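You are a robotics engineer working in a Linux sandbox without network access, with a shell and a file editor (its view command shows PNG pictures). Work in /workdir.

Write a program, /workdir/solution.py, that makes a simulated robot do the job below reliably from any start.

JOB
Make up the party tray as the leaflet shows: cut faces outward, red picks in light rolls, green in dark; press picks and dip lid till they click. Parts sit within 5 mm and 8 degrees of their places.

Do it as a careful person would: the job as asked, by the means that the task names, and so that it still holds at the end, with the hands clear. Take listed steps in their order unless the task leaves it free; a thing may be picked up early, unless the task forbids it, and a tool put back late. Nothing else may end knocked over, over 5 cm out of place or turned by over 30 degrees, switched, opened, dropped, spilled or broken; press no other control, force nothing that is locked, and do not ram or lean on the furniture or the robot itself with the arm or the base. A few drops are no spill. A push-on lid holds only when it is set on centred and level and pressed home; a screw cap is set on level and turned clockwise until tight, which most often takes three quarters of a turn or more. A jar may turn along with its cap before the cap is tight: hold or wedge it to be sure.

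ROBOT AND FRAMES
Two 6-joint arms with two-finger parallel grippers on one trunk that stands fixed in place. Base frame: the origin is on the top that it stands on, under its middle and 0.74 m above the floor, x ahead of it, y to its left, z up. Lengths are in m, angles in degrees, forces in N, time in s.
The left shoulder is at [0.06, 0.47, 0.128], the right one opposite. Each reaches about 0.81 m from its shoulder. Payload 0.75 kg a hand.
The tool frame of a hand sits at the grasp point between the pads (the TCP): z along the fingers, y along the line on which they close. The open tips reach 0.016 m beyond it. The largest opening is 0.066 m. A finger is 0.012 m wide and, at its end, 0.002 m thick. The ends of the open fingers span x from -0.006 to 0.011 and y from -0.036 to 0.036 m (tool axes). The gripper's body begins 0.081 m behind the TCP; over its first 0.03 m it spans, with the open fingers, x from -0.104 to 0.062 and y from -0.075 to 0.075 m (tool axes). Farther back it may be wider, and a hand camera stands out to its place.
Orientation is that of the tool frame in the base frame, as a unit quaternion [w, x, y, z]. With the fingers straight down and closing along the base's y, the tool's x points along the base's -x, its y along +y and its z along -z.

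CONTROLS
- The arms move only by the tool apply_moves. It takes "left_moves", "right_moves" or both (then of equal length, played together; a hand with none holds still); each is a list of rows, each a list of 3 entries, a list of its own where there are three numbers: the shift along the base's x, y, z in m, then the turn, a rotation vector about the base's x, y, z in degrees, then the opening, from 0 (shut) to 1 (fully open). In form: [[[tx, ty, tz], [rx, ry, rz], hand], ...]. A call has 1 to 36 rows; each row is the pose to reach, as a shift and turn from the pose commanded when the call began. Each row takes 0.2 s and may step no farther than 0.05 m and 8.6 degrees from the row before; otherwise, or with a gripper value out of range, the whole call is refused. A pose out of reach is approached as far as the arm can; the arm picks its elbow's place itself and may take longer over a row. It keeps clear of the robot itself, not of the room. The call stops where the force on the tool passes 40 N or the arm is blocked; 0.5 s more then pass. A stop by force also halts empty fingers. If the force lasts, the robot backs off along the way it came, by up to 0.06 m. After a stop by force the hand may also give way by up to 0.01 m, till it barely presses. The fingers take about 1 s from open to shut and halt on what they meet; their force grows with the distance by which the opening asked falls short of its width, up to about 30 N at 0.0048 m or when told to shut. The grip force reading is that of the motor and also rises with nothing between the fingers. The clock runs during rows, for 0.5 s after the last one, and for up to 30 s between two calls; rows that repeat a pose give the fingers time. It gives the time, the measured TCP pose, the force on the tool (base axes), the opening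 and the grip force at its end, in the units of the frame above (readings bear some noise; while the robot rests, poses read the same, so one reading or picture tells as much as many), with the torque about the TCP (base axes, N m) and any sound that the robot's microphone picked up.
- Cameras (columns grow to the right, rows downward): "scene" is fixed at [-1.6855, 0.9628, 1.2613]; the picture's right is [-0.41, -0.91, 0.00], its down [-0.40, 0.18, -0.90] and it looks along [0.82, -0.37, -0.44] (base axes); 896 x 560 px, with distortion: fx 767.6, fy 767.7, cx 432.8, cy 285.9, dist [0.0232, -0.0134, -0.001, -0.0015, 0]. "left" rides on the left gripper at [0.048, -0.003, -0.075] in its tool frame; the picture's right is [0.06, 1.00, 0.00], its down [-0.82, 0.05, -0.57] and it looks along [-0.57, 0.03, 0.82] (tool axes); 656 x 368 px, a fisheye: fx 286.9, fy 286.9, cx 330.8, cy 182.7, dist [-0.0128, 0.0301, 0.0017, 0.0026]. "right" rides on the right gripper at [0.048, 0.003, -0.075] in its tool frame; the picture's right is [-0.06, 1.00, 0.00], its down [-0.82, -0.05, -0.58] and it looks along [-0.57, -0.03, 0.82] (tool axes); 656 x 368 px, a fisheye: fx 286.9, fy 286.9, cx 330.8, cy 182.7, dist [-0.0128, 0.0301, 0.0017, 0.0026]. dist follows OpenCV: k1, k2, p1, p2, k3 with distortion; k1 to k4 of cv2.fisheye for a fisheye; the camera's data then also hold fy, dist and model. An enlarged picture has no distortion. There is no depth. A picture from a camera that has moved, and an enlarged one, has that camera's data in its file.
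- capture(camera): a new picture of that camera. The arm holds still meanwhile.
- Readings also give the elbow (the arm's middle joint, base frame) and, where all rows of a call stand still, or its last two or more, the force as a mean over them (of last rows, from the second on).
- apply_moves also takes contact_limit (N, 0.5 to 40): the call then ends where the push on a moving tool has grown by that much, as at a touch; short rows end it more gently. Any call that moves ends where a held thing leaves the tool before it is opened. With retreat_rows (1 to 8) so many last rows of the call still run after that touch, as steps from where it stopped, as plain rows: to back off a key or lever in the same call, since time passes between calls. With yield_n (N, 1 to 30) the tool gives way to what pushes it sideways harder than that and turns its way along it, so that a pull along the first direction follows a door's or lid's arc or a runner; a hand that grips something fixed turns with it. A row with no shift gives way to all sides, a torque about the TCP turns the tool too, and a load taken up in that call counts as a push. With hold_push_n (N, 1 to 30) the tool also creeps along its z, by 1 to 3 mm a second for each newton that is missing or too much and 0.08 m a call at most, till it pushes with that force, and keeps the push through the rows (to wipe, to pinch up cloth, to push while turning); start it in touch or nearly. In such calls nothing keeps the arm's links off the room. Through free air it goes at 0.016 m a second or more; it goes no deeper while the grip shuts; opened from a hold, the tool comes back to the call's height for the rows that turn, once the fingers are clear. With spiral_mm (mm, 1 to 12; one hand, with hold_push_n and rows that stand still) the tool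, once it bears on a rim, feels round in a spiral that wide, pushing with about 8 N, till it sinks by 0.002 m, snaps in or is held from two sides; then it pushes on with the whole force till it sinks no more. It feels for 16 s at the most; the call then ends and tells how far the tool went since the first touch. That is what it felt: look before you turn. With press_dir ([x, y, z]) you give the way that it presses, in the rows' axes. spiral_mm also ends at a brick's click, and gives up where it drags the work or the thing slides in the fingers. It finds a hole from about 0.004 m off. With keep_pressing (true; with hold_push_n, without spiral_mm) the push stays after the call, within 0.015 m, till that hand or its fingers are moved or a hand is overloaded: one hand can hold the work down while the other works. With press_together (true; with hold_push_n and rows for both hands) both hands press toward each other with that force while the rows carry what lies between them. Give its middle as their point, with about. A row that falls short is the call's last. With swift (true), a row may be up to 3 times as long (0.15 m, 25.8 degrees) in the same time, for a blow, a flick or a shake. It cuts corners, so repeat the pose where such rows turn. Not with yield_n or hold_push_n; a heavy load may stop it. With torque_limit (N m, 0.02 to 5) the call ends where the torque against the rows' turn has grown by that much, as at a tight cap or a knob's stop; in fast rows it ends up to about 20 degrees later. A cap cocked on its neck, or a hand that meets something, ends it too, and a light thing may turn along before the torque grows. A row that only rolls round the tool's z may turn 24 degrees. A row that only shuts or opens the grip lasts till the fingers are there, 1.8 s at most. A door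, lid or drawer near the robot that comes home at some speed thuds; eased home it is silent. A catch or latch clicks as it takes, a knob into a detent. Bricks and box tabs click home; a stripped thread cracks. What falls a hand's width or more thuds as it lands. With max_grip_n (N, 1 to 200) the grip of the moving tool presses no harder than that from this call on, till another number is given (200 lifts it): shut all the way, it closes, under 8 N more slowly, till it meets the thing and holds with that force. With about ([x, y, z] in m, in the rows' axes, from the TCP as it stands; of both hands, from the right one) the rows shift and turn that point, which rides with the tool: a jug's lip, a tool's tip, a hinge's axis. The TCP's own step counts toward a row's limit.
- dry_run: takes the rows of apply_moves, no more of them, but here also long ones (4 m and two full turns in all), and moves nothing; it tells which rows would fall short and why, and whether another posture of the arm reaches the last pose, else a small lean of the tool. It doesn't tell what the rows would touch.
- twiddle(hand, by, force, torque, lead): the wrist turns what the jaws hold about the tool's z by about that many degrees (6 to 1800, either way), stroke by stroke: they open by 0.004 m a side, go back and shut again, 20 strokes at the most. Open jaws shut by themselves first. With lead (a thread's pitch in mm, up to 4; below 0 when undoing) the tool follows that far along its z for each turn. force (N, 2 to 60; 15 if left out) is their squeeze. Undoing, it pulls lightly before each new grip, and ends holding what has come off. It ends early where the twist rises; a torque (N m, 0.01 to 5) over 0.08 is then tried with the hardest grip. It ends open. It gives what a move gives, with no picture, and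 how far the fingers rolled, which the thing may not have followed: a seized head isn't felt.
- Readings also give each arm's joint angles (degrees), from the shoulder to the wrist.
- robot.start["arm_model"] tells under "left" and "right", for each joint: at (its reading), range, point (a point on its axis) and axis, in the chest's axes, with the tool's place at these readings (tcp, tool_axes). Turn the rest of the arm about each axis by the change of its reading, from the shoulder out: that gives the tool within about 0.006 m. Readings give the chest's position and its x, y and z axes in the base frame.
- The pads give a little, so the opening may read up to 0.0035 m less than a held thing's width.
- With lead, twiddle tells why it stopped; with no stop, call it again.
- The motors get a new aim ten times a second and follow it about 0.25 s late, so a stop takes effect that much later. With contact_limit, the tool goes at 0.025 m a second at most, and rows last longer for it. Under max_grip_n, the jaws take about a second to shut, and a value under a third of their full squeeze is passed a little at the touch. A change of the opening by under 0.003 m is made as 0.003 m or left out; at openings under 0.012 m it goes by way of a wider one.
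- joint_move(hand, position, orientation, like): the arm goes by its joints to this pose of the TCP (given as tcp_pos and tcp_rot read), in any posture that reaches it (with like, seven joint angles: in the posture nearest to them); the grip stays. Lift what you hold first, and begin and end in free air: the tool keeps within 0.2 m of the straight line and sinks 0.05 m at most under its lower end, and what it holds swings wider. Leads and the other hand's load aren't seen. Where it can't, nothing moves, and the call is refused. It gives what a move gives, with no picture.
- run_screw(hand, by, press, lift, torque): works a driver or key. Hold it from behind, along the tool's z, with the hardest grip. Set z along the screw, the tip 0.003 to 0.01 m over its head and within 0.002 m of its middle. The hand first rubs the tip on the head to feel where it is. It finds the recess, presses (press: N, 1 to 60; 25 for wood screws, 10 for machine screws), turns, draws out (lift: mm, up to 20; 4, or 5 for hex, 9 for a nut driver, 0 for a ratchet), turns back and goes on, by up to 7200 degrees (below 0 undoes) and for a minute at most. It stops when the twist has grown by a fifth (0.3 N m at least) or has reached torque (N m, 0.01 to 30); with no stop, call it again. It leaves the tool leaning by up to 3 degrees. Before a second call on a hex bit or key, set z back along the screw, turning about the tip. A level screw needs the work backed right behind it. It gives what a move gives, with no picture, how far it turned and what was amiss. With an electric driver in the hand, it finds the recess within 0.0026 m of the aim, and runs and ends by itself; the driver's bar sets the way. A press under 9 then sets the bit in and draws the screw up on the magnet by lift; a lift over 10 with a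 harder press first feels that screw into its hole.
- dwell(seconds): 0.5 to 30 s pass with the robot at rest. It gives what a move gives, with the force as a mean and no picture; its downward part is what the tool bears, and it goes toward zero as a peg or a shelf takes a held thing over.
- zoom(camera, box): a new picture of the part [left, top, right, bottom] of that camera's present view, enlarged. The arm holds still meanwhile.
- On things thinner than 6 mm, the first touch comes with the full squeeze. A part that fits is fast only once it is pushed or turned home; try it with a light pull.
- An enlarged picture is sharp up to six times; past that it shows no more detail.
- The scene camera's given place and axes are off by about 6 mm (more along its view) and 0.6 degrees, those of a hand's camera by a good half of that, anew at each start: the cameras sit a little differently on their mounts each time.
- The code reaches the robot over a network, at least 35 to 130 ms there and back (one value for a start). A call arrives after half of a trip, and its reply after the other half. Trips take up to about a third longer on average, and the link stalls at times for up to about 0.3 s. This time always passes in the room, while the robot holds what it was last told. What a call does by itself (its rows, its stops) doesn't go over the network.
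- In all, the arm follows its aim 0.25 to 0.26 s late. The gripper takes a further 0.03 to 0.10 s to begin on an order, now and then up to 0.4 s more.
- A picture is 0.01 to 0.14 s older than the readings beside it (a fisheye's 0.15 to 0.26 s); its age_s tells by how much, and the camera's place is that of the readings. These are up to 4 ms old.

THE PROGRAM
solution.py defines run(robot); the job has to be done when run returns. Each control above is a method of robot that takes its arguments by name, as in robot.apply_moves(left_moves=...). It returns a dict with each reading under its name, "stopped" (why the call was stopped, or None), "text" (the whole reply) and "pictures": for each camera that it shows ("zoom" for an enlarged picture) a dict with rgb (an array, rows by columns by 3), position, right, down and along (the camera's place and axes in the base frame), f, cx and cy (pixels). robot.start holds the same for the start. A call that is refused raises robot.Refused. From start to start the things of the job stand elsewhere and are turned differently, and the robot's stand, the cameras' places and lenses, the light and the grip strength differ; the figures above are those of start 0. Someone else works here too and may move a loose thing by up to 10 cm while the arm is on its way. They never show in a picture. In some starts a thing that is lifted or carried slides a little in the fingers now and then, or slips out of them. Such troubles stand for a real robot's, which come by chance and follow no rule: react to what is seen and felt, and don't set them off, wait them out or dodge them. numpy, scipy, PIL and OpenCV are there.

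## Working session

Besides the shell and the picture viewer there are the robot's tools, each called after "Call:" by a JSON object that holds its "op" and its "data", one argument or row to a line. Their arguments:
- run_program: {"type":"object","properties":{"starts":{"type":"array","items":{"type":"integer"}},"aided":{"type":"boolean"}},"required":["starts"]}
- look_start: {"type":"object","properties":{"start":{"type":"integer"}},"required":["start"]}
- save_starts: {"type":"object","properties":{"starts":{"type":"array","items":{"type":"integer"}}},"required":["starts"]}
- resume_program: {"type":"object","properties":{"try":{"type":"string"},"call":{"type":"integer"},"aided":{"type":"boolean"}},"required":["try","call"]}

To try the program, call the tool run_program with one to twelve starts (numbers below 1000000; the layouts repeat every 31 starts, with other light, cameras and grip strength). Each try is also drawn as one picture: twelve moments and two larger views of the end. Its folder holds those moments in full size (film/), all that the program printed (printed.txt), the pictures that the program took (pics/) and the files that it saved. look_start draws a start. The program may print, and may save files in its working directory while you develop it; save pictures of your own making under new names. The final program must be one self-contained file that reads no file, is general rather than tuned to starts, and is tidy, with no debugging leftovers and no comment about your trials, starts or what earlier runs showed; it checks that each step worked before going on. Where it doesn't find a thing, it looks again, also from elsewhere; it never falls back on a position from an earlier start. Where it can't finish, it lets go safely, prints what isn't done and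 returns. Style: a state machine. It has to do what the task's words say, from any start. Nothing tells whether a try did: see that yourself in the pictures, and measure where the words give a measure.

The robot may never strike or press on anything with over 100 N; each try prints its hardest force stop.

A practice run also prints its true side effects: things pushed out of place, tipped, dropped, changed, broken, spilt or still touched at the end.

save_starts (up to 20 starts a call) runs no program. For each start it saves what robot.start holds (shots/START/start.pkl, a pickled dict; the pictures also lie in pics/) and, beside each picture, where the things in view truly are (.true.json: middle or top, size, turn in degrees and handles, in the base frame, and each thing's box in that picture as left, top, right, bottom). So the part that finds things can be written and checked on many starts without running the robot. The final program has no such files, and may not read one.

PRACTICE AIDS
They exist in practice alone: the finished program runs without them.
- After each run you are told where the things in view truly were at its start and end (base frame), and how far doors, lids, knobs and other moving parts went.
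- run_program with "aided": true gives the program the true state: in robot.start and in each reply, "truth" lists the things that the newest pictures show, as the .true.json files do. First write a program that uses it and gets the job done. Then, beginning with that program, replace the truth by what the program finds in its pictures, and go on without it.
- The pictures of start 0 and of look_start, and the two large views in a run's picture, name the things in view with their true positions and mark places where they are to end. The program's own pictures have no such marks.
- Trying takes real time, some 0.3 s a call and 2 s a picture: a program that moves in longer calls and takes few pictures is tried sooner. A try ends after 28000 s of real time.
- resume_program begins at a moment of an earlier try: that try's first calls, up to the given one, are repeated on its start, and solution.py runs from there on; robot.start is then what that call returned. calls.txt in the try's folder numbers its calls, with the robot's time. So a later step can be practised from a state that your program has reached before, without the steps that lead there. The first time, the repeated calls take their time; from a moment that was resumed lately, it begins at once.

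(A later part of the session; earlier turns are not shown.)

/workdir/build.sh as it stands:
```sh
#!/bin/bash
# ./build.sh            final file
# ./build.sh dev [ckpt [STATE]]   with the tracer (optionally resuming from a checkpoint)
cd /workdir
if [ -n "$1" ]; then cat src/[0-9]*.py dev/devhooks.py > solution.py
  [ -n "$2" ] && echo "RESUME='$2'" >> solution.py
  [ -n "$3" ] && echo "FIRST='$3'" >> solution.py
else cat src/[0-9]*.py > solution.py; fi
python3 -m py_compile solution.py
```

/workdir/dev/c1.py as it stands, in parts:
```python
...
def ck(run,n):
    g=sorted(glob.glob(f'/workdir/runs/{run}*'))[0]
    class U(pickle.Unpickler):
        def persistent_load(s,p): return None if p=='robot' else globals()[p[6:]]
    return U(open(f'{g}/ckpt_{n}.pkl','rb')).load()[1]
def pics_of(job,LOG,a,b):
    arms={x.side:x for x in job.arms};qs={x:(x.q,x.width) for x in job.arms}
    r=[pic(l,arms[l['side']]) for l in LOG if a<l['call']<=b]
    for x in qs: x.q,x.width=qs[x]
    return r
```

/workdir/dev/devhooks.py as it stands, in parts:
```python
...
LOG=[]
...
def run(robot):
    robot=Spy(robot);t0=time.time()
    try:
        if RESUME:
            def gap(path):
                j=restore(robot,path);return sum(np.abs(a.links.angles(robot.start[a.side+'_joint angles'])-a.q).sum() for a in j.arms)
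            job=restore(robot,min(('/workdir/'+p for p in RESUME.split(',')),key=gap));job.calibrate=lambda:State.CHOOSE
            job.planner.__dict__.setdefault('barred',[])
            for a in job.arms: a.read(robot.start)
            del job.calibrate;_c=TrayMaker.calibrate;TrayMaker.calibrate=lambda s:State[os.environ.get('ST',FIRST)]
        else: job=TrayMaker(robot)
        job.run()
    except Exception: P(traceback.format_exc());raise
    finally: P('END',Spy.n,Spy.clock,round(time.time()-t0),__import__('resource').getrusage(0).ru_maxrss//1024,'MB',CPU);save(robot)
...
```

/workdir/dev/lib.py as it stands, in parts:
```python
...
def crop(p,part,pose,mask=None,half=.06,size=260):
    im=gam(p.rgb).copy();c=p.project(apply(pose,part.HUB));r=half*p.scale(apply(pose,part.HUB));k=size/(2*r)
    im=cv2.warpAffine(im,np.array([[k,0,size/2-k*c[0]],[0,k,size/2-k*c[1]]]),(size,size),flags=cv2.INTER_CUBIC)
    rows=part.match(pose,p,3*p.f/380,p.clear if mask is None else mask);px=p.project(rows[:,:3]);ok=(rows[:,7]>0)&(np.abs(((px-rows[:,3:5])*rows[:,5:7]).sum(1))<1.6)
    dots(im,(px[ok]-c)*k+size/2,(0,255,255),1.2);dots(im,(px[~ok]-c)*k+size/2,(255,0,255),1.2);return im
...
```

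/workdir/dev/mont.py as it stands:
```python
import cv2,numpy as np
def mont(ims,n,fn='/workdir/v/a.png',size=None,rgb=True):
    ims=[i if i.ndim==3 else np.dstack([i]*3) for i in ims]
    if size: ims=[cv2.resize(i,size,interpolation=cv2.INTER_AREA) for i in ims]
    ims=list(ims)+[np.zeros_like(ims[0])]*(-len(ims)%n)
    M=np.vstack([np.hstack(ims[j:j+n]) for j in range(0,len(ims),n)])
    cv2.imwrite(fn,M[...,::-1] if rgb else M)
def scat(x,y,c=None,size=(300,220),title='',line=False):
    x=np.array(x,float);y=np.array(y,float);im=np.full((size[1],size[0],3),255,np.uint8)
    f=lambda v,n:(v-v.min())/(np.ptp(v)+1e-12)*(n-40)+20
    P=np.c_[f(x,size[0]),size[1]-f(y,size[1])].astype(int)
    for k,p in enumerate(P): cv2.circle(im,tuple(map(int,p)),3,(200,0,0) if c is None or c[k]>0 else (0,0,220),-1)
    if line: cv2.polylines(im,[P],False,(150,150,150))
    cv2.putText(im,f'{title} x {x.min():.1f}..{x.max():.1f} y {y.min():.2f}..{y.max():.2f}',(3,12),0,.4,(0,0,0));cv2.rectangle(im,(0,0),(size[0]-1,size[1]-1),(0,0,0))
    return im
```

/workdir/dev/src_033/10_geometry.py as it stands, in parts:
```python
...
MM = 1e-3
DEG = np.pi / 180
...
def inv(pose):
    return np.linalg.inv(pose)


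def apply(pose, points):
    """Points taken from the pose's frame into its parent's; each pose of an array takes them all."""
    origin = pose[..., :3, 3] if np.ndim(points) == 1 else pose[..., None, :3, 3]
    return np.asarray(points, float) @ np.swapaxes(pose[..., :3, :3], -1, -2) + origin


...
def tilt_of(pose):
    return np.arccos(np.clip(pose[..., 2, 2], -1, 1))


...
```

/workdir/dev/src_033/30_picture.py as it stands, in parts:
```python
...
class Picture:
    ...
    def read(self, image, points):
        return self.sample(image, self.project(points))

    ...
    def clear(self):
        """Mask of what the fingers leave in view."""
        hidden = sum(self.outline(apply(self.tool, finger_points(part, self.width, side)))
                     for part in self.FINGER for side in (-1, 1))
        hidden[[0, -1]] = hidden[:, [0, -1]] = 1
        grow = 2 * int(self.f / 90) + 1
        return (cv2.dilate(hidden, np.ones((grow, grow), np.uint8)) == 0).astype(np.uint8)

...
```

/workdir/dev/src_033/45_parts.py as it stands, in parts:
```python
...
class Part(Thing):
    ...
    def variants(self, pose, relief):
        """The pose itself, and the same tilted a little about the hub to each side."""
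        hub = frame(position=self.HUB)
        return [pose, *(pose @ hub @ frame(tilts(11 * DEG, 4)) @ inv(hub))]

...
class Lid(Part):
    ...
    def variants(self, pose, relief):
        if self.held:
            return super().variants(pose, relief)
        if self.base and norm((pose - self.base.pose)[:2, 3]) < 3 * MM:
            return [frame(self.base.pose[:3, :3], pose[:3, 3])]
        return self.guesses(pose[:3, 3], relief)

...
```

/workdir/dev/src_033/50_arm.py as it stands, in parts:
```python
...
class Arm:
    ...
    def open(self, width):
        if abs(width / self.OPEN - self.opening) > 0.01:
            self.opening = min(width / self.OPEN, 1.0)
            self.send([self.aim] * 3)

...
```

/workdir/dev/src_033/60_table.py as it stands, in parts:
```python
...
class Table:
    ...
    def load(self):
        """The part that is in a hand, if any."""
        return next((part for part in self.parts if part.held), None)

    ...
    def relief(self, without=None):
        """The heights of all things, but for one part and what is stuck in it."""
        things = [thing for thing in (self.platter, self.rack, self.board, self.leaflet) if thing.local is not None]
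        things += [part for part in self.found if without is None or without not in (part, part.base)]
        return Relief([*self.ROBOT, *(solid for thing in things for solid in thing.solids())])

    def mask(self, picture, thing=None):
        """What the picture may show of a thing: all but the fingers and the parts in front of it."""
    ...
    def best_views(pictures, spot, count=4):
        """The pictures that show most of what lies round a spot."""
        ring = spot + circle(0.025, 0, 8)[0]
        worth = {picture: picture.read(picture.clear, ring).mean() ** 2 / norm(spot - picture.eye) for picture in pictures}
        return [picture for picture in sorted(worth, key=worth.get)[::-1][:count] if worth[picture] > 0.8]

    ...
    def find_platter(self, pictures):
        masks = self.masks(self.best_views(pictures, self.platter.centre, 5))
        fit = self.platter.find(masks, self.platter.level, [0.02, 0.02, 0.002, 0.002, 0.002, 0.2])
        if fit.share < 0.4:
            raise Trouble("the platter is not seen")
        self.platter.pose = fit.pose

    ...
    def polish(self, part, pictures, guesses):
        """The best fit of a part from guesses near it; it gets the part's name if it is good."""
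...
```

View /workdir/runs/033_start61/film.png

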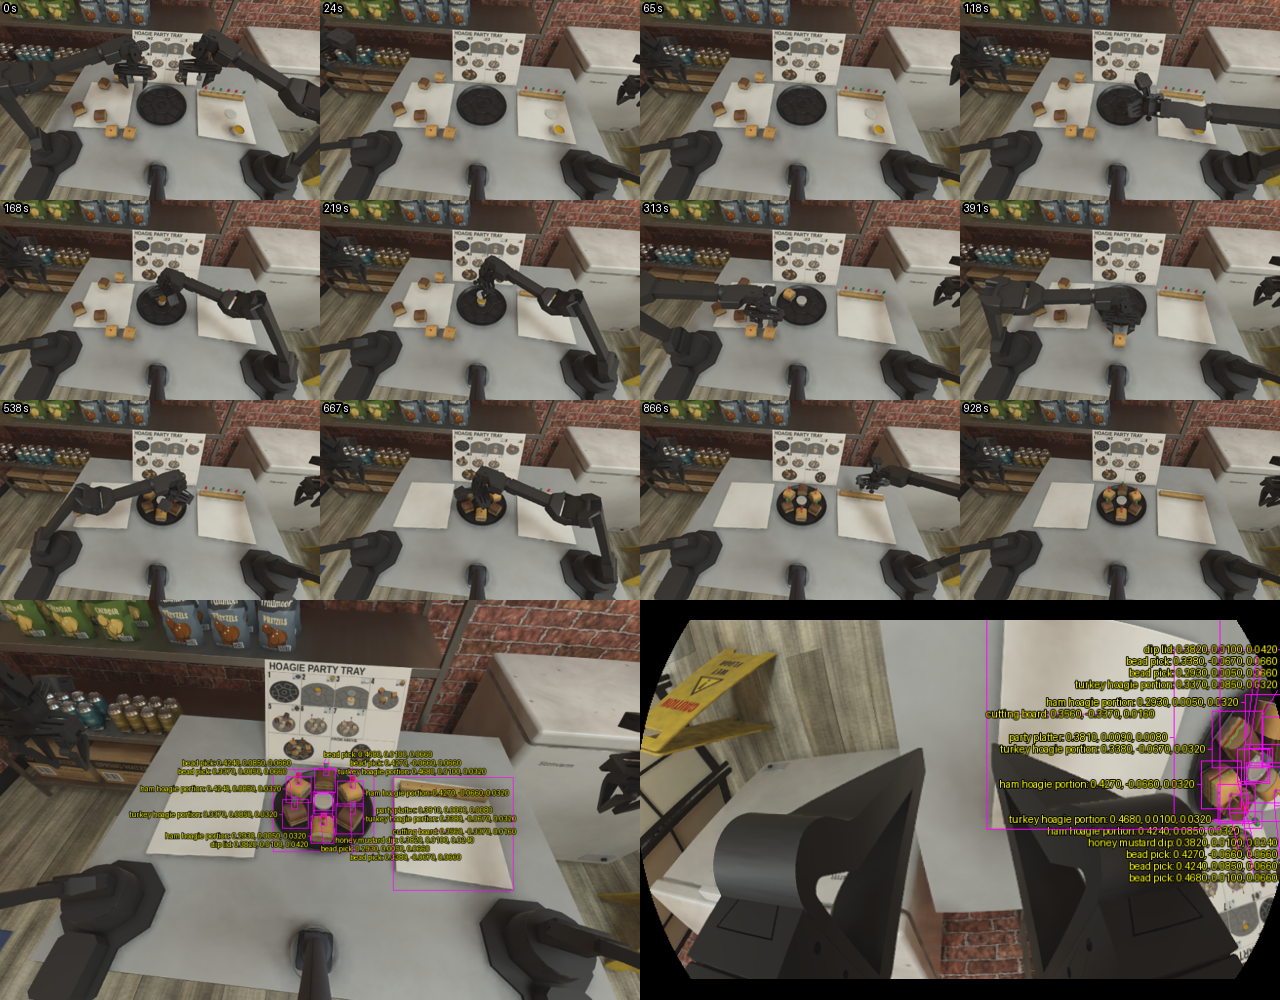

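```bash
cd /workdir && grep -l "left the tool" runs/*/texts.txt; grep -h "left the tool" runs/*/texts.txt | sort | uniq -c; for s in 55 56 57 59; do echo "--- $s"; grep "=====\|XXXXX\|SETBACK\|missing\|lost" runs/032_start$s/out.txt | cut -c1-170 | tail -22; done
```

```text
runs/019_start3/texts.txt
runs/032_start56/texts.txt
runs/032_start57/texts.txt
      1 stopped in row 23 (left hand): the held thing left the tool; the commanded pose is now the measured one
      1 stopped in row 3 (left hand): the held thing left the tool; the commanded pose is now the measured one
      1 stopped in row 5 (left hand): the held thing left the tool; the commanded pose is now the measured one
--- 55
===== #360 dark roll left at [0.434, 0.165, 0.036] tilt 16 grip 0 lean -20 cost 0.4 place 7
===== #385 dark roll left at [0.256, 0.197, 0.038] tilt 2 grip 0 lean -25 cost 0.8 place 5
   platter [390.8, -8.4, -0.0, -0.1, -0.2, 1.4] missing []
===== #421 red pick right at [0.463, -0.432, 0.073] tilt 0 grip 0 lean 0 cost 0.0 place 8
XXXXX DROP red pick [0.462, -0.432, 0.048]
!!!!! SETBACK #432 dropped on purpose
   platter [390.6, -8.4, -0.4, 0.0, 0.0, 1.6] missing []
===== #467 red pick right at [0.471, -0.393, 0.072] tilt 0 grip 0 lean 0 cost 0.0 place 8
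===== #493 red pick right at [0.485, -0.268, 0.072] tilt 0 grip 0 lean 0 cost 0.0 place 9
===== #520 red pick right at [0.464, -0.429, 0.071] tilt 0 grip 0 lean -30 cost 1.1 place 10
XXXXX DROP red pick [0.53, -0.221, 0.108]
!!!!! SETBACK #533 dropped on purpose
   platter [390.8, -8.4, -0.1, -0.2, 0.2, 1.7] missing []
!!!!! SETBACK #568 no red pick is found that can be gripped and put in its place
   platter [390.4, -8.5, -0.2, 0.2, 0.1, 1.7] missing []
!!!!! SETBACK #602 no red pick is found that can be gripped and put in its place
   platter [390.6, -8.4, -0.1, 0.1, 0.1, 1.6] missing []
!!!!! SETBACK #636 no red pick is found that can be gripped and put in its place
   platter [390.9, -8.3, -0.1, 0.0, -0.1, 1.6] missing []
!!!!! SETBACK #670 no red pick is found that can be gripped and put in its place
   platter [390.7, -8.3, -0.3, 0.1, 0.0, 1.5] missing []
!!!!! SETBACK #704 no red pick is found that can be gripped and put in its place
--- 56
===== #160 light roll left at [0.191, 0.111, 0.028] tilt 1 grip 0 lean 0 cost 0.0 place 2
===== #183 light roll left at [0.404, 0.486, 0.032] tilt 14 grip 0 lean 0 cost 0.1 place 4
XXXXX DROP light roll [0.401, 0.483, 0.032]
!!!!! SETBACK #197 dropped on purpose
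!!!!! SETBACK #199 the left arm stopped: stopped in row 3 (left hand): the held thing left the tool; the commanded pose is now the measured one
   lost dark roll [0.356, 0.256, 0.038]
   platter [386.2, -14.2, -0.0, 0.0, -0.1, -0.1] missing []
===== #234 light roll left at [0.403, 0.486, 0.032] tilt 12 grip 0 lean 0 cost 0.1 place 4
===== #261 light roll left at [0.157, 0.336, 0.034] tilt 17 grip 2 lean -30 cost 2.4 place 3
===== #262 light roll left at [0.157, 0.336, 0.034] tilt 17 grip 0 lean 5 cost 2.7 place [0.15, 0.0, 0.0]
===== #286 light roll right at [0.151, 0.0, 0.027] tilt 1 grip 0 lean 0 cost 0.0 place 3
XXXXX DROP light roll [0.293, -0.021, 0.094]
!!!!! SETBACK #306 dropped on purpose
   lost light roll [0.298, -0.015, 0.033]
   platter [386.0, -14.2, 0.3, 0.2, 0.1, -0.1] missing ['light roll', 'light roll']
!!!!! SETBACK #341 no light roll is found that can be gripped and put in its place
   platter [386.3, -14.3, 0.2, 0.0, -0.3, -0.5] missing ['light roll', 'light roll']
!!!!! SETBACK #375 no light roll is found that can be gripped and put in its place
   platter [386.3, -14.1, -0.0, 0.1, -0.1, -0.1] missing ['light roll', 'light roll']
!!!!! SETBACK #409 no light roll is found that can be gripped and put in its place
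   platter [386.1, -14.6, 0.2, 0.2, 0.1, -0.2] missing ['light roll', 'light roll']
!!!!! SETBACK #443 no light roll is found that can be gripped and put in its place
--- 57
XXXXX DROP dip lid [0.236, -0.394, 0.034]
!!!!! SETBACK #74 dropped on purpose
   platter [392.8, -12.8, -0.3, -0.1, -0.1, -0.6] missing []
===== #111 dip lid right at [0.235, -0.393, 0.014] tilt 0 grip 0 lean 5 cost 0.7 place 1
===== #149 light roll left at [0.247, 0.466, 0.035] tilt 14 grip 0 lean -5 cost 0.1 place 2
===== #176 light roll left at [0.55, 0.35, 0.031] tilt 16 grip 0 lean -5 cost 0.1 place 4
XXXXX DROP light roll [0.545, 0.349, 0.029]
!!!!! SETBACK #189 dropped on purpose
!!!!! SETBACK #202 the left arm stopped: stopped in row 23 (left hand): the held thing left the tool; the commanded pose is now the measured one
   platter [392.8, -12.9, -0.2, 0.0, -0.1, -0.6] missing ['light roll']
===== #238 light roll left at [0.388, 0.476, 0.033] tilt 14 grip 0 lean 0 cost 0.1 place 4
!!!!! SETBACK #262 no light roll is found that can be gripped and put in its place
!!!!! SETBACK #297 the light roll is not found
   platter [392.6, -12.9, -0.1, 0.0, -0.0, -0.6] missing ['light roll']
   platter [392.7, -12.8, -0.6, 0.1, -0.2, -0.6] missing ['light roll']
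!!!!! SETBACK #330 no light roll is found that can be gripped and put in its place
   platter [392.6, -12.8, -0.2, -0.0, -0.1, -0.7] missing ['light roll']
!!!!! SETBACK #364 no light roll is found that can be gripped and put in its place
   platter [392.6, -12.6, -0.1, 0.0, -0.1, -0.6] missing ['light roll']
!!!!! SETBACK #398 no light roll is found that can be gripped and put in its place
   platter [392.7, -12.8, -0.2, -0.0, -0.1, -0.7] missing ['light roll']
!!!!! SETBACK #432 no light roll is found that can be gripped and put in its place
--- 59
===== #398 dark roll left at [0.41, 0.176, 0.033] tilt 20 grip 0 lean 15 cost 0.2 place 7
===== #425 dark roll left at [0.217, 0.213, 0.037] tilt 1 grip 0 lean 15 cost 0.3 place 5
   platter [373.1, 1.0, -0.2, -0.1, 0.5, 1.7] missing []
===== #464 red pick right at [0.444, -0.417, 0.073] tilt 0 grip 0 lean 0 cost 0.0 place 8
XXXXX DROP red pick [0.443, -0.42, 0.048]
!!!!! SETBACK #477 dropped on purpose
   platter [373.1, -0.1, 0.2, -0.0, 0.0, 2.3] missing []
===== #512 red pick right at [0.444, -0.417, 0.073] tilt 0 grip 0 lean 0 cost 0.0 place 9
===== #542 red pick right at [0.449, -0.375, 0.073] tilt 0 grip 0 lean 0 cost 0.0 place 8
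===== #568 red pick right at [0.467, -0.25, 0.073] tilt 0 grip 0 lean -30 cost 1.1 place 10
XXXXX DROP red pick [0.473, -0.105, 0.12]
!!!!! SETBACK #582 dropped on purpose
   platter [373.3, 0.1, -0.0, -0.0, -0.0, 2.3] missing []
!!!!! SETBACK #617 no red pick is found that can be gripped and put in its place
   platter [373.2, 0.3, -0.1, 0.1, 0.1, 2.4] missing []
!!!!! SETBACK #651 no red pick is found that can be gripped and put in its place
   platter [373.2, 0.1, 0.0, 0.1, -0.2, 2.3] missing []
!!!!! SETBACK #685 no red pick is found that can be gripped and put in its place
   platter [373.3, 0.1, -0.2, 0.1, -0.1, 2.3] missing []
!!!!! SETBACK #719 no red pick is found that can be gripped and put in its place
   platter [372.9, 0.5, 0.0, 0.3, 0.1, 2.5] missing []
!!!!! SETBACK #753 no red pick is found that can be gripped and put in its place
```

```bash
cd /workdir && python3 - <<'E'
import re
p='dev/devhooks.py';s=open(p).read()
s=s.replace("for a in job.arms: a.read(robot.start)","for a in job.arms: a.read(robot.start);a.__dict__.setdefault('dropped',False)\n            job.setbacks.clear()")
open(p,'w').write(s)
E
ls runs/032_start55/ckpt_5[0-9][0-9].pkl runs/032_start59/ckpt_[56][0-9][0-9].pkl runs/032_start56/ckpt_3*.pkl; ./build.sh dev runs/032_start55/ckpt_568.pkl,runs/032_start59/ckpt_617.pkl; sed -n '566,570p' runs/032_start55/calls.txt
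```

```text
runs/032_start55/ckpt_520.pkl
runs/032_start55/ckpt_533.pkl
runs/032_start55/ckpt_535.pkl
runs/032_start55/ckpt_568.pkl
runs/032_start55/ckpt_569.pkl
runs/032_start56/ckpt_306.pkl
runs/032_start56/ckpt_308.pkl
runs/032_start56/ckpt_341.pkl
runs/032_start56/ckpt_342.pkl
runs/032_start56/ckpt_36.pkl
runs/032_start56/ckpt_375.pkl
runs/032_start56/ckpt_376.pkl
runs/032_start59/ckpt_512.pkl
runs/032_start59/ckpt_542.pkl
runs/032_start59/ckpt_568.pkl
runs/032_start59/ckpt_582.pkl
runs/032_start59/ckpt_584.pkl
runs/032_start59/ckpt_617.pkl
runs/032_start59/ckpt_618.pkl
runs/032_start59/ckpt_651.pkl
runs/032_start59/ckpt_652.pkl
runs/032_start59/ckpt_685.pkl
runs/032_start59/ckpt_686.pkl
566 1304.0 s zoom
567 1309.2 s apply_moves
568 1309.5 s zoom
569 1326.6 s apply_moves
570 1328.9 s apply_moves
```

Call:
{"op": "resume_program", "data": {
  "try": "032_start55",
  "call": 568
}}

```text
start 55: the program ran to its end; ended at 1641 s after 150 calls; force stops 0; side effects: none; picture: runs/034_start55/film.png
truly, at the start (base frame, m): party platter middle [0.388, -0.008, 0.008], turned -88.0 degrees; ham hoagie portion middle [0.567, 0.391, 0.028], turned 156.0 degrees; turkey hoagie portion middle [0.432, 0.418, 0.038], turned -173.0 degrees; ham hoagie portion middle [0.181, 0.357, 0.034], turned -140.0 degrees; turkey hoagie portion middle [0.253, 0.197, 0.038], turned -3.0 degrees; ham hoagie portion middle [0.181, 0.063, 0.028], turned -110.0 degrees; turkey hoagie portion middle [0.497, 0.293, 0.038], turned 66.0 degrees; honey mustard dip middle [0.572, -0.307, 0.02], turned 52.0 degrees; bead pick middle [0.48, -0.266, 0.046], turned -96.0 degrees; bead pick middle [0.475, -0.308, 0.046], turned -96.0 degrees; bead pick middle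 [0.466, -0.391, 0.046], turned -96.0 degrees; bead pick middle [0.471, -0.349, 0.046], turned -96.0 degrees; bead pick middle [0.461, -0.433, 0.046], turned -96.0 degrees; bead pick middle [0.457, -0.475, 0.046], turned -96.0 degrees; dip lid middle [0.394, -0.419, 0.015], turned 82.0 degrees; cutting board middle [0.372, 0.313, 0.005], turned -88.0 degrees
truly, at the end (base frame, m): party platter middle [0.388, -0.009, 0.008], turned -88.0 degrees; ham hoagie portion middle [0.432, 0.067, 0.032], turned 151.0 degrees; turkey hoagie portion middle [0.342, 0.064, 0.032], turned 32.0 degrees; ham hoagie portion middle [0.436, -0.084, 0.032], turned 32.0 degrees; turkey hoagie portion middle [0.475, -0.007, 0.032], turned 91.0 degrees; ham hoagie portion middle [0.302, -0.012, 0.032], turned 92.0 degrees; turkey hoagie portion middle [0.348, -0.086, 0.032], turned -28.0 degrees; honey mustard dip middle [0.389, -0.008, 0.024], turned 12.0 degrees; bead pick middle [0.436, -0.084, 0.066], turned -12.0 degrees; bead pick middle [0.475, -0.007, 0.066], turned -57.0 degrees; bead pick middle [0.302, -0.012, 0.066], turned -63.0 degrees; bead pick middle [0.342, 0.064, 0.066], turned -65.0 degrees; bead pick middle [0.432, 0.067, 0.066], turned -13.0 degrees; bead pick middle [0.348, -0.086, 0.066], turned -135.0 degrees; dip lid middle [0.389, -0.008, 0.042], turned -87.0 degrees; cutting board middle [0.355, -0.358, 0.016], turned -96.0 degrees
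```

```bash
cd /workdir && head -90 runs/034_start55/out.txt | cut -c1-170
```

```text
===== #568 red pick right at [0.481, -0.159, 0.007] tilt 81 grip 0 lean 85 cost 6.3 place [0.201, 0.043, 0.001]
APPROACH #568 t0
   fit red pick 0.99/79 [0.6, -0.3, -0.5, -0.3, 0.1, -1.6] 
   trim 1 [0.4, -0.2, -0.4, 0.2, -0.3, -0.3]
   fit red pick 0.94/78 [0.0, -0.4, -0.9, -0.4, -0.3, 0.0] 
   fit red pick 0.96/157 [0.0, -0.0, -0.2, -0.1, -0.1, 0.0] 
GRASP #577 t1358
   trim 0 [-0.3, 0.1, -0.9, -0.2, 0.1, 0.0]
   width 0.0117
CARRY #580 t1365
   fit red pick 1.00/60 [-0.1, -0.1, 0.5, -1.8, -2.4, -0.1] 
LINE_UP #584 t1374
   trim 0 [-0.8, 0.1, -1.2, -0.3, 0.2, -0.0]
   fit red pick 0.98/59 [0.0, -0.0, -0.1, 0.1, 0.1, 0.0] 
SET_DOWN #588 t1380
   land 1 [0.6, 0.7, -0.3, 0.4, -0.2, -0.2] [-0.1, 0.9, 3.0] False
CHECK #590 t1385
   fit red pick 1.00/80 [0.2, 0.3, -0.1, 0.2, 0.4, -0.8] 
===== #592 red pick left at [0.152, 0.082, 0.008] tilt 83 grip 0 lean 50 cost 2.2 place 10
APPROACH #592 t1387
   fit red pick 0.95/76 [-1.3, -1.6, -0.8, 0.0, 0.1, -0.4] 
   trim 1 [0.1, -0.0, 0.6, -0.2, -0.1, -0.1]
   fit red pick 0.93/69 [0.0, -0.0, -0.2, 0.1, 0.1, 0.3] 
   fit red pick 0.95/146 [0.2, -0.1, -0.1, -0.1, -0.1, -0.1] 
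GRASP #603 t1414
   trim 0 [0.5, -0.1, -0.9, -0.0, 0.1, 0.2]
   width 0.0117
CARRY #606 t1420
   fit platter 0.84/105 [0.1, 0.3, -0.1, 0.2, -0.2, -0.0] 
   fit light roll 0.91/32 [-0.2, 0.5, -0.0, -0.3, 0.1, 0.5] 
   fit red pick 0.92/35 [-0.1, 0.3, 0.4, -0.1, -0.3, -0.0] 
LINE_UP #611 t1434
   trim 1 [-0.0, -0.2, -0.5, -0.1, 0.0, 0.1]
   fit platter 0.85/110 [0.0, -0.1, -0.3, -0.0, 0.0, -0.0] 
   fit light roll 0.96/27 [-0.1, 0.2, -0.0, -0.2, 0.1, 0.3] 
   fit red pick 0.89/34 [-0.0, 0.0, 0.1, 0.1, -0.0, 0.0] 
SET_DOWN #616 t1442
   land 1 [0.6, -0.9, 0.6, -0.1, 0.0, -0.2] [1.0, -1.0, 2.2] False
   trim 1 [-0.6, -0.3, -0.5, 0.0, 0.2, -0.1]
   land 2 [0.9, -0.4, 1.0, -0.2, -0.0, -0.0] [-0.1, 0.6, 5.3] False
      >> 621 heard: snap
   press 2 [0.7, -0.2, -1.1, -0.3, 0.2, 0.5] True
CHECK #623 t1454
   fit platter 0.86/135 [0.2, 0.3, -0.1, -0.0, -0.0, -0.1] 
   fit light roll 0.85/46 [0.8, -0.5, 0.0, -0.2, 0.1, 0.6] 
   fit red pick 0.91/50 [-1.8, 1.4, -0.5, -0.0, -0.1, -0.0] 
   seated [-0.5, 0.7, -0.5, 0.6, -0.0] True True
===== #625 green pick right at [0.46, -0.475, 0.073] tilt 0 grip 0 lean 0 cost 0.0 place 13
APPROACH #625 t1456
   fit green pick 0.98/49 [0.7, -1.6, 0.1, 0.1, 0.0, 0.0] 
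   trim 0 [-0.0, 0.0, -1.1, -0.1, 0.1, 0.1]
   fit green pick 0.96/49 [0.1, 0.1, -0.2, 0.1, -0.0, -0.0] 
   fit green pick 0.96/97 [0.0, -0.0, 0.0, 0.2, -0.0, -0.0] 
GRASP #632 t1472
   trim 0 [-0.8, -0.5, -0.8, -0.1, 0.1, 0.2]
   width 0.0117
CARRY #635 t1479
   fit platter 0.94/121 [-0.8, -0.3, 0.5, 0.0, 0.1, 0.1] 
   fit dark roll 0.83/81 [0.8, 0.1, 0.2, -0.0, -0.1, -0.0] 
   fit green pick 0.89/41 [0.3, -0.1, -0.1, -0.5, 0.5, -0.0] 
LINE_UP #639 t1490
   trim 0 [-0.4, -0.4, 1.2, 0.0, 0.2, 0.1]
   fit platter 0.93/96 [-0.2, -0.1, 0.4, -0.0, -0.0, 0.0] 
   fit dark roll 0.95/88 [-0.0, -0.0, 0.2, -0.2, -0.2, 0.3] 
   fit green pick 0.81/38 [0.2, 0.1, -0.2, -1.0, 0.5, -0.0] 
SET_DOWN #645 t1505
   land 1 [0.3, 0.5, 0.0, 0.1, 0.0, -0.3] [4.5, 6.1, -0.3] False
   trim 0 [-0.3, -0.6, -0.0, -0.1, -0.0, 0.3]
   land 1 [0.1, 0.2, -0.2, 0.2, -0.1, 0.0] [0.5, 1.0, 3.5] False
      >> 649 heard: snap
   press 3 [0.2, 0.4, -3.7, -0.3, 0.2, 0.1] True
CHECK #651 t1517
   fit platter 0.94/111 [-0.3, -0.1, -0.3, 0.0, 0.0, -0.1] 
   fit dark roll 0.95/77 [0.3, 0.3, 0.2, -0.2, -0.1, 0.3] 
   fit green pick 0.92/47 [0.6, -0.7, 1.3, -0.0, 0.1, -0.0] 
   seated [-0.8, -0.2, -2.7, 0.2, -0.0] True True
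===== #653 green pick right at [0.474, -0.35, 0.073] tilt 0 grip 0 lean -15 cost 0.4 place 12
APPROACH #653 t1518
   fit green pick 0.80/47 [1.8, -1.4, -1.4, 0.1, 0.1, 0.0] 
   trim 1 [0.7, 0.8, -0.1, 0.1, 0.0, 0.0]
   fit green pick 0.78/45 [0.2, 0.3, -0.5, 0.1, 0.1, 0.0] 
   fit green pick 0.81/95 [0.1, 0.1, -0.3, 0.3, 0.2, 0.0] 
GRASP #660 t1530
   trim 0 [0.6, 0.5, 0.8, 0.1, -0.3, 0.0]
   width 0.0117
CARRY #663 t1537
   fit platter 0.94/100 [1.2, 0.1, 0.6, -0.1, 0.0, -0.0] 
   fit dark roll 0.82/80 [-0.2, -0.5, 0.2, -0.3, 0.0, -0.2] 
   fit green pick 0.98/59 [-0.3, -0.9, 1.1, 0.3, 1.1, 0.0] 
LINE_UP #667 t1546
```

Call:
{"op": "resume_program", "data": {
  "try": "032_start59",
  "call": 617
}}

```text
start 59: the program ran to its end; ended at 1771 s after 162 calls; force stops 0; side effects: none; picture: runs/035_start59/film.png
truly, at the start (base frame, m): party platter middle [0.374, 0.003, 0.008], turned -87.0 degrees; ham hoagie portion middle [0.204, 0.467, 0.038], turned 131.0 degrees; turkey hoagie portion middle [0.301, 0.39, 0.038], turned 31.0 degrees; ham hoagie portion middle [0.572, 0.381, 0.028], turned -31.0 degrees; turkey hoagie portion middle [0.216, 0.214, 0.038], turned -96.0 degrees; ham hoagie portion middle [0.177, 0.329, 0.033], turned -149.0 degrees; turkey hoagie portion middle [0.453, 0.316, 0.038], turned -38.0 degrees; honey mustard dip middle [0.321, -0.41, 0.03], turned -110.0 degrees; bead pick middle [0.469, -0.248, 0.046], turned -98.0 degrees; bead pick middle [0.463, -0.29, 0.046], turned -98.0 degrees; bead pick middle [0.452, -0.373, 0.046], turned -98.0 degrees; bead pick middle [0.458, -0.331, 0.046], turned -98.0 degrees; bead pick middle [0.447, -0.415, 0.046], turned -98.0 degrees; bead pick middle [0.441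, -0.456, 0.046], turned -98.0 degrees; dip lid middle [0.403, -0.243, 0.015], turned 132.0 degrees; cutting board middle [0.341, -0.336, 0.016], turned -98.0 degrees
truly, at the end (base frame, m): party platter middle [0.374, 0.003, 0.008], turned -88.0 degrees; ham hoagie portion middle [0.421, -0.073, 0.032], turned -147.0 degrees; turkey hoagie portion middle [0.328, 0.078, 0.032], turned 32.0 degrees; ham hoagie portion middle [0.288, -0.002, 0.032], turned -87.0 degrees; turkey hoagie portion middle [0.462, 0.009, 0.032], turned 93.0 degrees; ham hoagie portion middle [0.416, 0.08, 0.032], turned 153.0 degrees; turkey hoagie portion middle [0.333, -0.075, 0.032], turned -28.0 degrees; honey mustard dip middle [0.375, 0.003, 0.024], turned 63.0 degrees; bead pick middle [0.416, 0.08, 0.066], turned 106.0 degrees; bead pick middle [0.328, 0.078, 0.066], turned 44.0 degrees; bead pick middle [0.288, -0.002, 0.066], turned 64.0 degrees; bead pick middle [0.462, 0.009, 0.066], turned 55.0 degrees; bead pick middle [0.421, -0.073, 0.066], turned -180.0 degrees; bead pick middle [0.333, -0.075, 0.066], turned 154.0 degrees; dip lid middle [0.375, 0.003, 0.042], turned 16.0 degrees; cutting board middle [0.341, -0.336, 0.016], turned -98.0 degrees
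```

```bash
cd /workdir && grep "=====\|XXXXX\|SETBACK\|missing\|lost" runs/035_start59/out.txt | cut -c1-170; ./build.sh dev runs/032_start56/ckpt_306.pkl RECOVER
```

```text
===== #617 red pick right at [0.507, -0.092, 0.004] tilt 92 grip 2 lean -100 cost 16.6 place [0.201, 0.043, 0.001]
===== #640 red pick left at [0.15, 0.08, 0.006] tilt 85 grip 1 lean -50 cost 3.8 place 10
===== #677 green pick right at [0.44, -0.46, 0.072] tilt 0 grip 0 lean 0 cost 0.0 place 13
===== #708 green pick right at [0.462, -0.294, 0.073] tilt 0 grip 0 lean -20 cost 0.5 place 12
===== #740 green pick right at [0.456, -0.336, 0.073] tilt 0 grip 0 lean -25 cost 0.7 place 11
   platter [373.2, -0.1, -0.1, 0.1, -0.1, 2.3] missing []
```

Call:
{"op": "resume_program", "data": {
  "try": "032_start56",
  "call": 306
}}

```text
start 56: the program ran to its end; ended at 1428 s after 373 calls; force stops 0; side effects: none; picture: runs/036_start56/film.png
truly, at the start (base frame, m): party platter middle [0.39, -0.01, 0.008], turned -90.0 degrees; ham hoagie portion middle [0.16, 0.339, 0.035], turned -76.0 degrees; turkey hoagie portion middle [0.225, 0.471, 0.034], turned -20.0 degrees; ham hoagie portion middle [0.402, 0.49, 0.033], turned -3.0 degrees; turkey hoagie portion middle [0.359, 0.26, 0.038], turned 99.0 degrees; ham hoagie portion middle [0.194, 0.115, 0.028], turned -66.0 degrees; turkey hoagie portion middle [0.521, 0.277, 0.034], turned -141.0 degrees; honey mustard dip middle [0.347, -0.231, 0.03], turned -13.0 degrees; bead pick middle [0.483, -0.228, 0.046], turned -89.0 degrees; dip lid middle [0.419, -0.353, 0.015], turned 26.0 degrees; cutting board middle [0.338, 0.318, 0.005], turned -85.0 degrees; cutting board middle [0.369, -0.333, 0.016], turned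 -89.0 degrees; leaflet middle [0.65, -0.01, 0.133], turned -90.0 degrees
truly, at the end (base frame, m): party platter middle [0.39, -0.01, 0.008], turned -90.0 degrees; ham hoagie portion middle [0.436, -0.084, 0.032], turned 30.0 degrees; turkey hoagie portion middle [0.48, -0.012, 0.032], turned 90.0 degrees; ham hoagie portion middle [0.434, 0.064, 0.032], turned 150.0 degrees; turkey hoagie portion middle [0.349, 0.067, 0.032], turned 30.0 degrees; ham hoagie portion middle [0.302, -0.011, 0.032], turned -90.0 degrees; turkey hoagie portion middle [0.346, -0.086, 0.032], turned 150.0 degrees; honey mustard dip middle [0.391, -0.009, 0.024], turned 27.0 degrees; bead pick middle [0.436, -0.084, 0.066], turned -66.0 degrees; bead pick middle [0.48, -0.012, 0.066], turned -48.0 degrees; bead pick middle [0.302, -0.011, 0.066], turned 130.0 degrees; bead pick middle [0.349, 0.067, 0.066], turned -45.0 degrees; bead pick middle [0.434, 0.064, 0.066], turned -110.0 degrees; bead pick middle [0.346, -0.086, 0.066], turned 111.0 degrees; dip lid middle [0.391, -0.009, 0.042], turned -81.0 degrees; cutting board middle [0.338, 0.318, 0.005], turned -85.0 degrees
```

```bash
cd /workdir; grep "=====\|XXXXX\|SETBACK\|missing\|lost" runs/036_start56/out.txt | cut -c1-170; cat runs/036_start56/printed.txt; tail -3 solution.py
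```

```text
   platter [386.1, -14.3, 0.2, 0.2, 0.1, -0.1] missing []
===== #341 light roll right at [0.29, -0.023, 0.088] tilt 6 grip 0 lean 0 cost 0.0 place 3
===== #367 dark roll left at [0.42, 0.229, 0.038] tilt 0 grip 0 lean 0 cost 0.0 place 6
===== #392 dark roll left at [0.52, 0.273, 0.034] tilt 13 grip 0 lean -20 cost 0.3 place 7
===== #421 dark roll left at [0.224, 0.468, 0.032] tilt 10 grip 0 lean 25 cost 1.0 place 5
!!!!! SETBACK #460 a dark roll is not in its place
   platter [386.2, -14.3, 0.1, -0.0, 0.1, -0.0] missing []
   platter [386.2, -14.2, -0.3, 0.1, 0.1, -0.0] missing []
===== #503 red pick right at [0.478, -0.357, 0.073] tilt 0 grip 0 lean 0 cost 0.0 place 8
===== #530 red pick right at [0.477, -0.231, 0.073] tilt 0 grip 0 lean 0 cost 0.0 place 9
===== #558 red pick right at [0.478, -0.399, 0.073] tilt 0 grip 0 lean -25 cost 1.0 place 10
===== #587 green pick right at [0.478, -0.441, 0.073] tilt 0 grip 0 lean 0 cost 0.0 place 13
===== #613 green pick right at [0.477, -0.315, 0.073] tilt 0 grip 0 lean -15 cost 0.3 place 12
===== #642 green pick right at [0.477, -0.273, 0.073] tilt 0 grip 0 lean -20 cost 0.5 place 11
   platter [386.2, -14.3, -0.2, 0.0, -0.0, -0.0] missing []
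    raise Stopped('dropped on purpose')
RESUME='runs/032_start56/ckpt_306.pkl'
FIRST='RECOVER'
```

```bash
cd /workdir && grep -n -B14 -A24 "SETBACK #460" runs/036_start56/out.txt | cut -c1-150; cat dev/c1.py; cat dev/lib.py | head -70
```

```text
90-   fit platter 0.89/93 [0.2, -1.4, 1.3, -0.0, -0.1, -0.1] 
91-   fit dark roll 0.93/65 [-0.1, -0.2, 1.0, 0.9, -0.6, 0.3] 
92-LINE_UP #440 t973
93-   trim 0 [0.0, 0.3, -1.5, -0.0, 0.1, -0.0]
94-   fit platter 0.85/64 [0.0, 0.5, 0.1, -0.0, 0.0, 0.2] 
95-   fit dark roll 0.97/68 [0.1, 0.1, -0.0, 0.2, -0.1, 0.0] 
96-SET_DOWN #443 t977
97-   land 2 [1.2, -2.4, 1.1, -0.6, -0.5, 0.0] [3.0, -2.4, 6.2] False
98-CHECK #446 t982
99-   fit platter 0.88/89 [0.3, -0.5, 0.3, 0.1, 0.0, -0.0] 
100-   fit dark roll 0.89/80 [-0.3, 0.4, 0.5, -0.3, 0.2, -0.0] 
101-   fit dark roll 0.97/87 [-0.1, -0.2, 0.8, -0.1, -0.0, -0.1] 
102-   seated [-2.4, -1.0, 0.8, 0.1, -0.1] True False
103-INSPECT #448 t984
104:!!!!! SETBACK #460 a dark roll is not in its place
105-RECOVER #460 t1011
106-SURVEY #460 t1011
107-   platter [386.2, -14.3, 0.1, -0.0, 0.1, -0.0] missing []
108-   place 0 dip cup [0.9, 1.3, 0.1, 0.4, 0.0] False
109-   place 1 dip lid [-0.2, -0.2, -0.3, 0.3, 0.0] True
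110-   place 2 light roll [1.3, 0.2, 0.5, 0.3, -0.4] False
111-   place 3 light roll [1.8, 0.4, 1.0, 1.4, 0.0] False
112-   place 4 light roll [0.2, -0.5, 0.6, 2.2, 0.1] False
113-   place 5 dark roll [-2.8, -1.2, 0.4, 1.1, -0.3] False
114-   place 6 dark roll [-2.5, 1.4, 0.4, 1.9, 0.4] False
115-   place 7 dark roll [0.4, -1.7, 0.2, 1.6, 0.2] False
116-INSPECT #493 t1089
117-   platter [386.2, -14.2, -0.3, 0.1, 0.1, -0.0] missing []
118-   place 0 dip cup [0.9, 1.3, 0.1, 0.4, 0.0] False
119-   place 1 dip lid [-0.2, -0.2, -0.3, 0.3, 0.0] True
120-   place 2 light roll [1.5, -0.2, 1.5, 0.2, -0.7] False
121-   place 3 light roll [1.8, 0.6, 1.8, 0.9, -0.5] False
122-   place 4 light roll [0.6, 1.2, 2.1, 2.3, 0.2] False
123-   place 5 dark roll [-2.3, -1.0, 0.6, 0.1, -0.0] False
124-   place 6 dark roll [-2.9, 1.2, 0.4, 1.8, -1.0] False
125-   place 7 dark roll [-0.3, -1.4, 1.3, 0.6, -0.3] False
126-===== #503 red pick right at [0.478, -0.357, 0.073] tilt 0 grip 0 lean 0 cost 0.0 place 8
127-APPROACH #503 t1115
128-   fit red pick 0.96/48 [2.1, -2.0, -1.0, 0.0, -0.0, -0.0] 
import sys,io
exec(open('/workdir/dev/lib.py').read())
def ck(run,n):
    g=sorted(glob.glob(f'/workdir/runs/{run}*'))[0]
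    class U(pickle.Unpickler):
        def persistent_load(s,p): return None if p=='robot' else globals()[p[6:]]
    return U(open(f'{g}/ckpt_{n}.pkl','rb')).load()[1]
def pics_of(job,LOG,a,b):
    arms={x.side:x for x in job.arms};qs={x:(x.q,x.width) for x in job.arms}
    r=[pic(l,arms[l['side']]) for l in LOG if a<l['call']<=b]
    for x in qs: x.q,x.width=qs[x]
    return r
import glob,pickle,sys,os
for _f in sorted(glob.glob('/workdir/src/[0-9]*.py')): exec(compile(open(_f).read(),_f,'exec'))
sys.path.insert(0,'/workdir/dev');sys.path.insert(0,'/workdir')
from mont import mont,scat
np.set_printoptions(suppress=True,linewidth=190,precision=3)
def mmdeg(e): return np.r_[e[:3]/MM,e[3:]/DEG].round(1)
def load(run):
    g=sorted(glob.glob(f'/workdir/runs/{run}*'))[0]
    return pickle.load(open(g+'/log.pkl','rb'))
class Still:
    def __init__(s,l): s.q,s.width,s.mount,s.balance,s.side=l['q'],l['width'],l['mount'],l.get('balance',np.ones(3,np.float32)),l['side'];s.tool=l['camera']@inv(l['mount'])
    def pose_at(s,q): return s.tool
def pic(l,arm=None):
    d=l['pic'];rgb=cv2.imdecode(np.frombuffer(d['rgb'],np.uint8),1)
    if arm: arm.q,arm.width=l['q'],l['width']
    return Picture(arm or Still(l),rgb,d['f'],(d['cx'],d['cy']))
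def gam(im,g=.7): return (255*(im/255.)**g).astype(np.uint8)
def dots(im,uv,col=(255,0,0),r=1):
    for u in uv: cv2.circle(im,(int(u[0]*8),int(u[1]*8)),int(r*8),col,-1,cv2.LINE_AA,3)
    return im
def contour(im,mask,col=(0,255,0)):
    cv2.drawContours(im,cv2.findContours(mask.astype(np.uint8),cv2.RETR_LIST,cv2.CHAIN_APPROX_NONE)[0],-1,col,1);return im
show=lambda m:np.ascontiguousarray((np.clip(m,0,1)*255).astype(np.uint8).swapaxes(0,1)[::-1,::-1])
def mosaic(pics,h=.005):
    O=Overhead({p:p.clear for p in pics},None);W=[O.worth(p,h) for p in pics]
    return sum(O.flat(p,p.colour,h)*w[...,None] for p,w in zip(pics,W))/(sum(W)[...,None]+1e-3)
from lay import things as _things
def truth(i):
    cwd=os.getcwd();os.chdir('/workdir');t=_things(i%31);os.chdir(cwd);return t
class FakeRobot:
    def __init__(s,st): s.start=st
def survey(run):
    fn=f'/workdir/dev/cache/{run}.pkl';LOG,st=load(run)
    arms={s:Arm(FakeRobot(st),s) for s in('left','right')};pics=[pic(l,arms[l['side']]) for l in [l for l in LOG if l['tag']=='survey'][:16]]
    pl=Platter('platter')
    if not os.path.exists(fn):
        t0=time.time();pl.pose=calibrate(pl,pics);miss=np.zeros(1)
        t=[t for t in truth(int(run.split('start')[1])) if 'platter' in t['name']][0]
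        print(run,(miss*1e3).round(1),mmdeg(between(frame(rz((t['yaw']+90)*DEG),np.array(t['centre'])*[1,1,0]),pl.pose))[[0,1,5]],round(time.time()-t0))
        for a in arms.values(): print('   ',(a.offset/DEG).round(1),(a.mount[:3,3]*1e3).round(1),a.balance)
        pickle.dump((pl.pose,{s:(a.offset,a.mount,a.balance) for s,a in arms.items()}),open(fn,'wb'))
    pl.pose,c=pickle.load(open(fn,'rb'))
    for s,a in arms.items(): a.offset,a.mount,a.balance=c[s]
    for p in pics: p.register()
    return arms,pics,pl
def crop(p,part,pose,mask=None,half=.06,size=260):
    im=gam(p.rgb).copy();c=p.project(apply(pose,part.HUB));r=half*p.scale(apply(pose,part.HUB));k=size/(2*r)
    im=cv2.warpAffine(im,np.array([[k,0,size/2-k*c[0]],[0,k,size/2-k*c[1]]]),(size,size),flags=cv2.INTER_CUBIC)
    rows=part.match(pose,p,3*p.f/380,p.clear if mask is None else mask);px=p.project(rows[:,:3]);ok=(rows[:,7]>0)&(np.abs(((px-rows[:,3:5])*rows[:,5:7]).sum(1))<1.6)
    dots(im,(px[ok]-c)*k+size/2,(0,255,255),1.2);dots(im,(px[~ok]-c)*k+size/2,(255,0,255),1.2);return im
def table(i):
    arms,pics,pl=survey(f'013_start{i}');T=Table();T.platter=pl
    L,T.rack.pose,T.board.pose,T.leaflet.pose=pickle.load(open(f'/workdir/dev/cache/T{i}.pkl','rb'))
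    for p,l in zip(T.parts,L): p.local=l
    return arms,pics,T
```

```bash
cd /workdir && cat > /tmp/i1.py <<'E'
exec(open('/workdir/dev/c1.py').read())
job=ck('036_start56',448);LOG,_=load('036_start56');T=job.table
pics=pics_of(job,LOG,448,460);print(len(pics))
T.find_platter(pics)
ims=[]
for k,pl in enumerate(T.places[:8]):
    part=pl.part
    if pl.clicked: continue
    before=part.pose
    fit=T.polish(part,pics,part.variants(part.pose,T.relief(part)))
    seen=inv(pl.pose)@fit.pose
    print(k,part.name,fit.name,round(fit.share,2),fit.count,((apply(seen,part.HUB)-part.HUB)/MM).round(1),round(tilt_of(seen)/DEG,1),pl.checked)
    if 'dark' in part.name:
        for p in T.best_views(pics,part.centre): ims.append(crop(p,part,fit.pose,T.mask(p,part)))
    part.pose=before
mont(ims,4)
E
python3 /tmp/i1.py; sed -n 1,30p mont.py dev/mont.py 2>/dev/null | head -30
```

```text
5
0 dip cup None 0.82 42 [ 0.4  2.1 -1.8] 11.3 True
2 light roll light roll 0.92 287 [ 1.7 -0.3  0.3] 0.1 True
3 light roll light roll 0.84 248 [1.9 0.2 0.2] 2.2 True
4 light roll light roll 0.88 348 [0.5 1.6 0.4] 4.0 True
5 dark roll dark roll 0.88 291 [-5.1 -3.6 -0. ] 6.8 True
6 dark roll dark roll 0.92 299 [-0.9  1.2  0.4] 1.6 True
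7 dark roll dark roll 0.86 240 [ 0.6 -2.5 -1. ] 1.0 True
import cv2,numpy as np
def mont(ims,n,fn='/workdir/v/a.png',size=None,rgb=True):
    ims=[i if i.ndim==3 else np.dstack([i]*3) for i in ims]
    if size: ims=[cv2.resize(i,size,interpolation=cv2.INTER_AREA) for i in ims]
    ims=list(ims)+[np.zeros_like(ims[0])]*(-len(ims)%n)
    M=np.vstack([np.hstack(ims[j:j+n]) for j in range(0,len(ims),n)])
    cv2.imwrite(fn,M[...,::-1] if rgb else M)
def scat(x,y,c=None,size=(300,220),title='',line=False):
    x=np.array(x,float);y=np.array(y,float);im=np.full((size[1],size[0],3),255,np.uint8)
    f=lambda v,n:(v-v.min())/(np.ptp(v)+1e-12)*(n-40)+20
    P=np.c_[f(x,size[0]),size[1]-f(y,size[1])].astype(int)
    for k,p in enumerate(P): cv2.circle(im,tuple(map(int,p)),3,(200,0,0) if c is None or c[k]>0 else (0,0,220),-1)
    if line: cv2.polylines(im,[P],False,(150,150,150))
    cv2.putText(im,f'{title} x {x.min():.1f}..{x.max():.1f} y {y.min():.2f}..{y.max():.2f}',(3,12),0,.4,(0,0,0));cv2.rectangle(im,(0,0),(size[0]-1,size[1]-1),(0,0,0))
    return im
```

View /workdir/v/a.png

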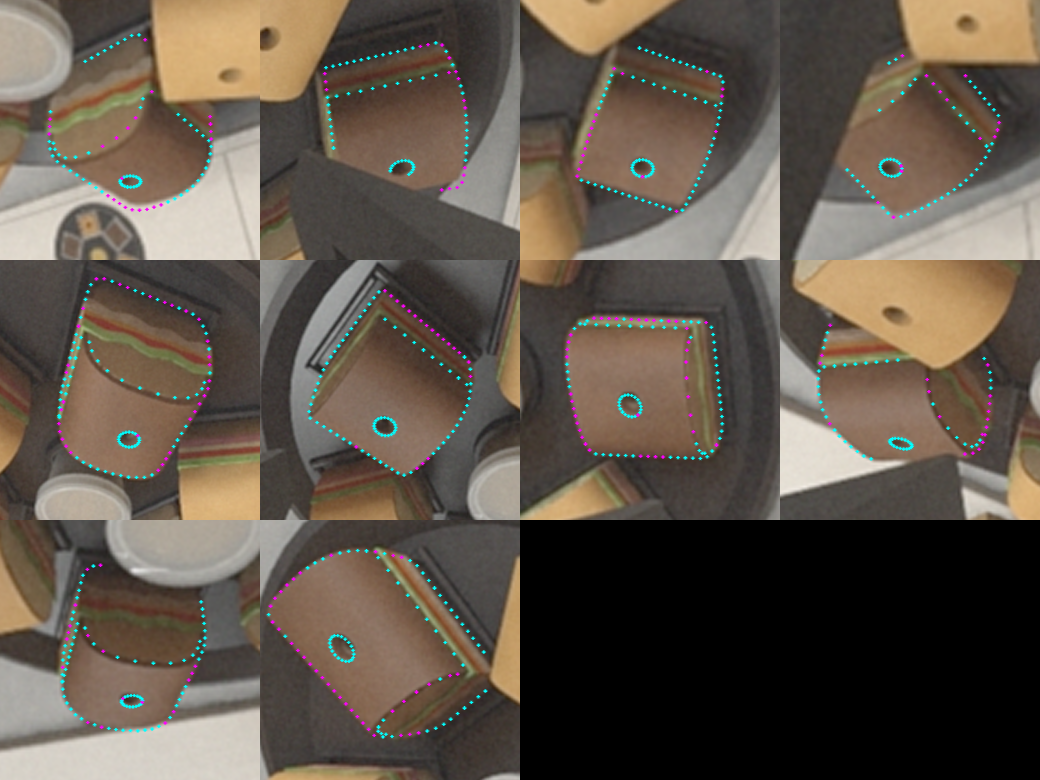

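```bash
cd /workdir && ./build.sh dev && echo "FAULTS=[('cup',1,0),('roll',2,0),('roll',5,.5),('pick',4,.5)]" >> solution.py; tail -2 solution.py
```

```text
    raise Stopped('dropped on purpose')
FAULTS=[('cup',1,0),('roll',2,0),('roll',5,.5),('pick',4,.5)]
```

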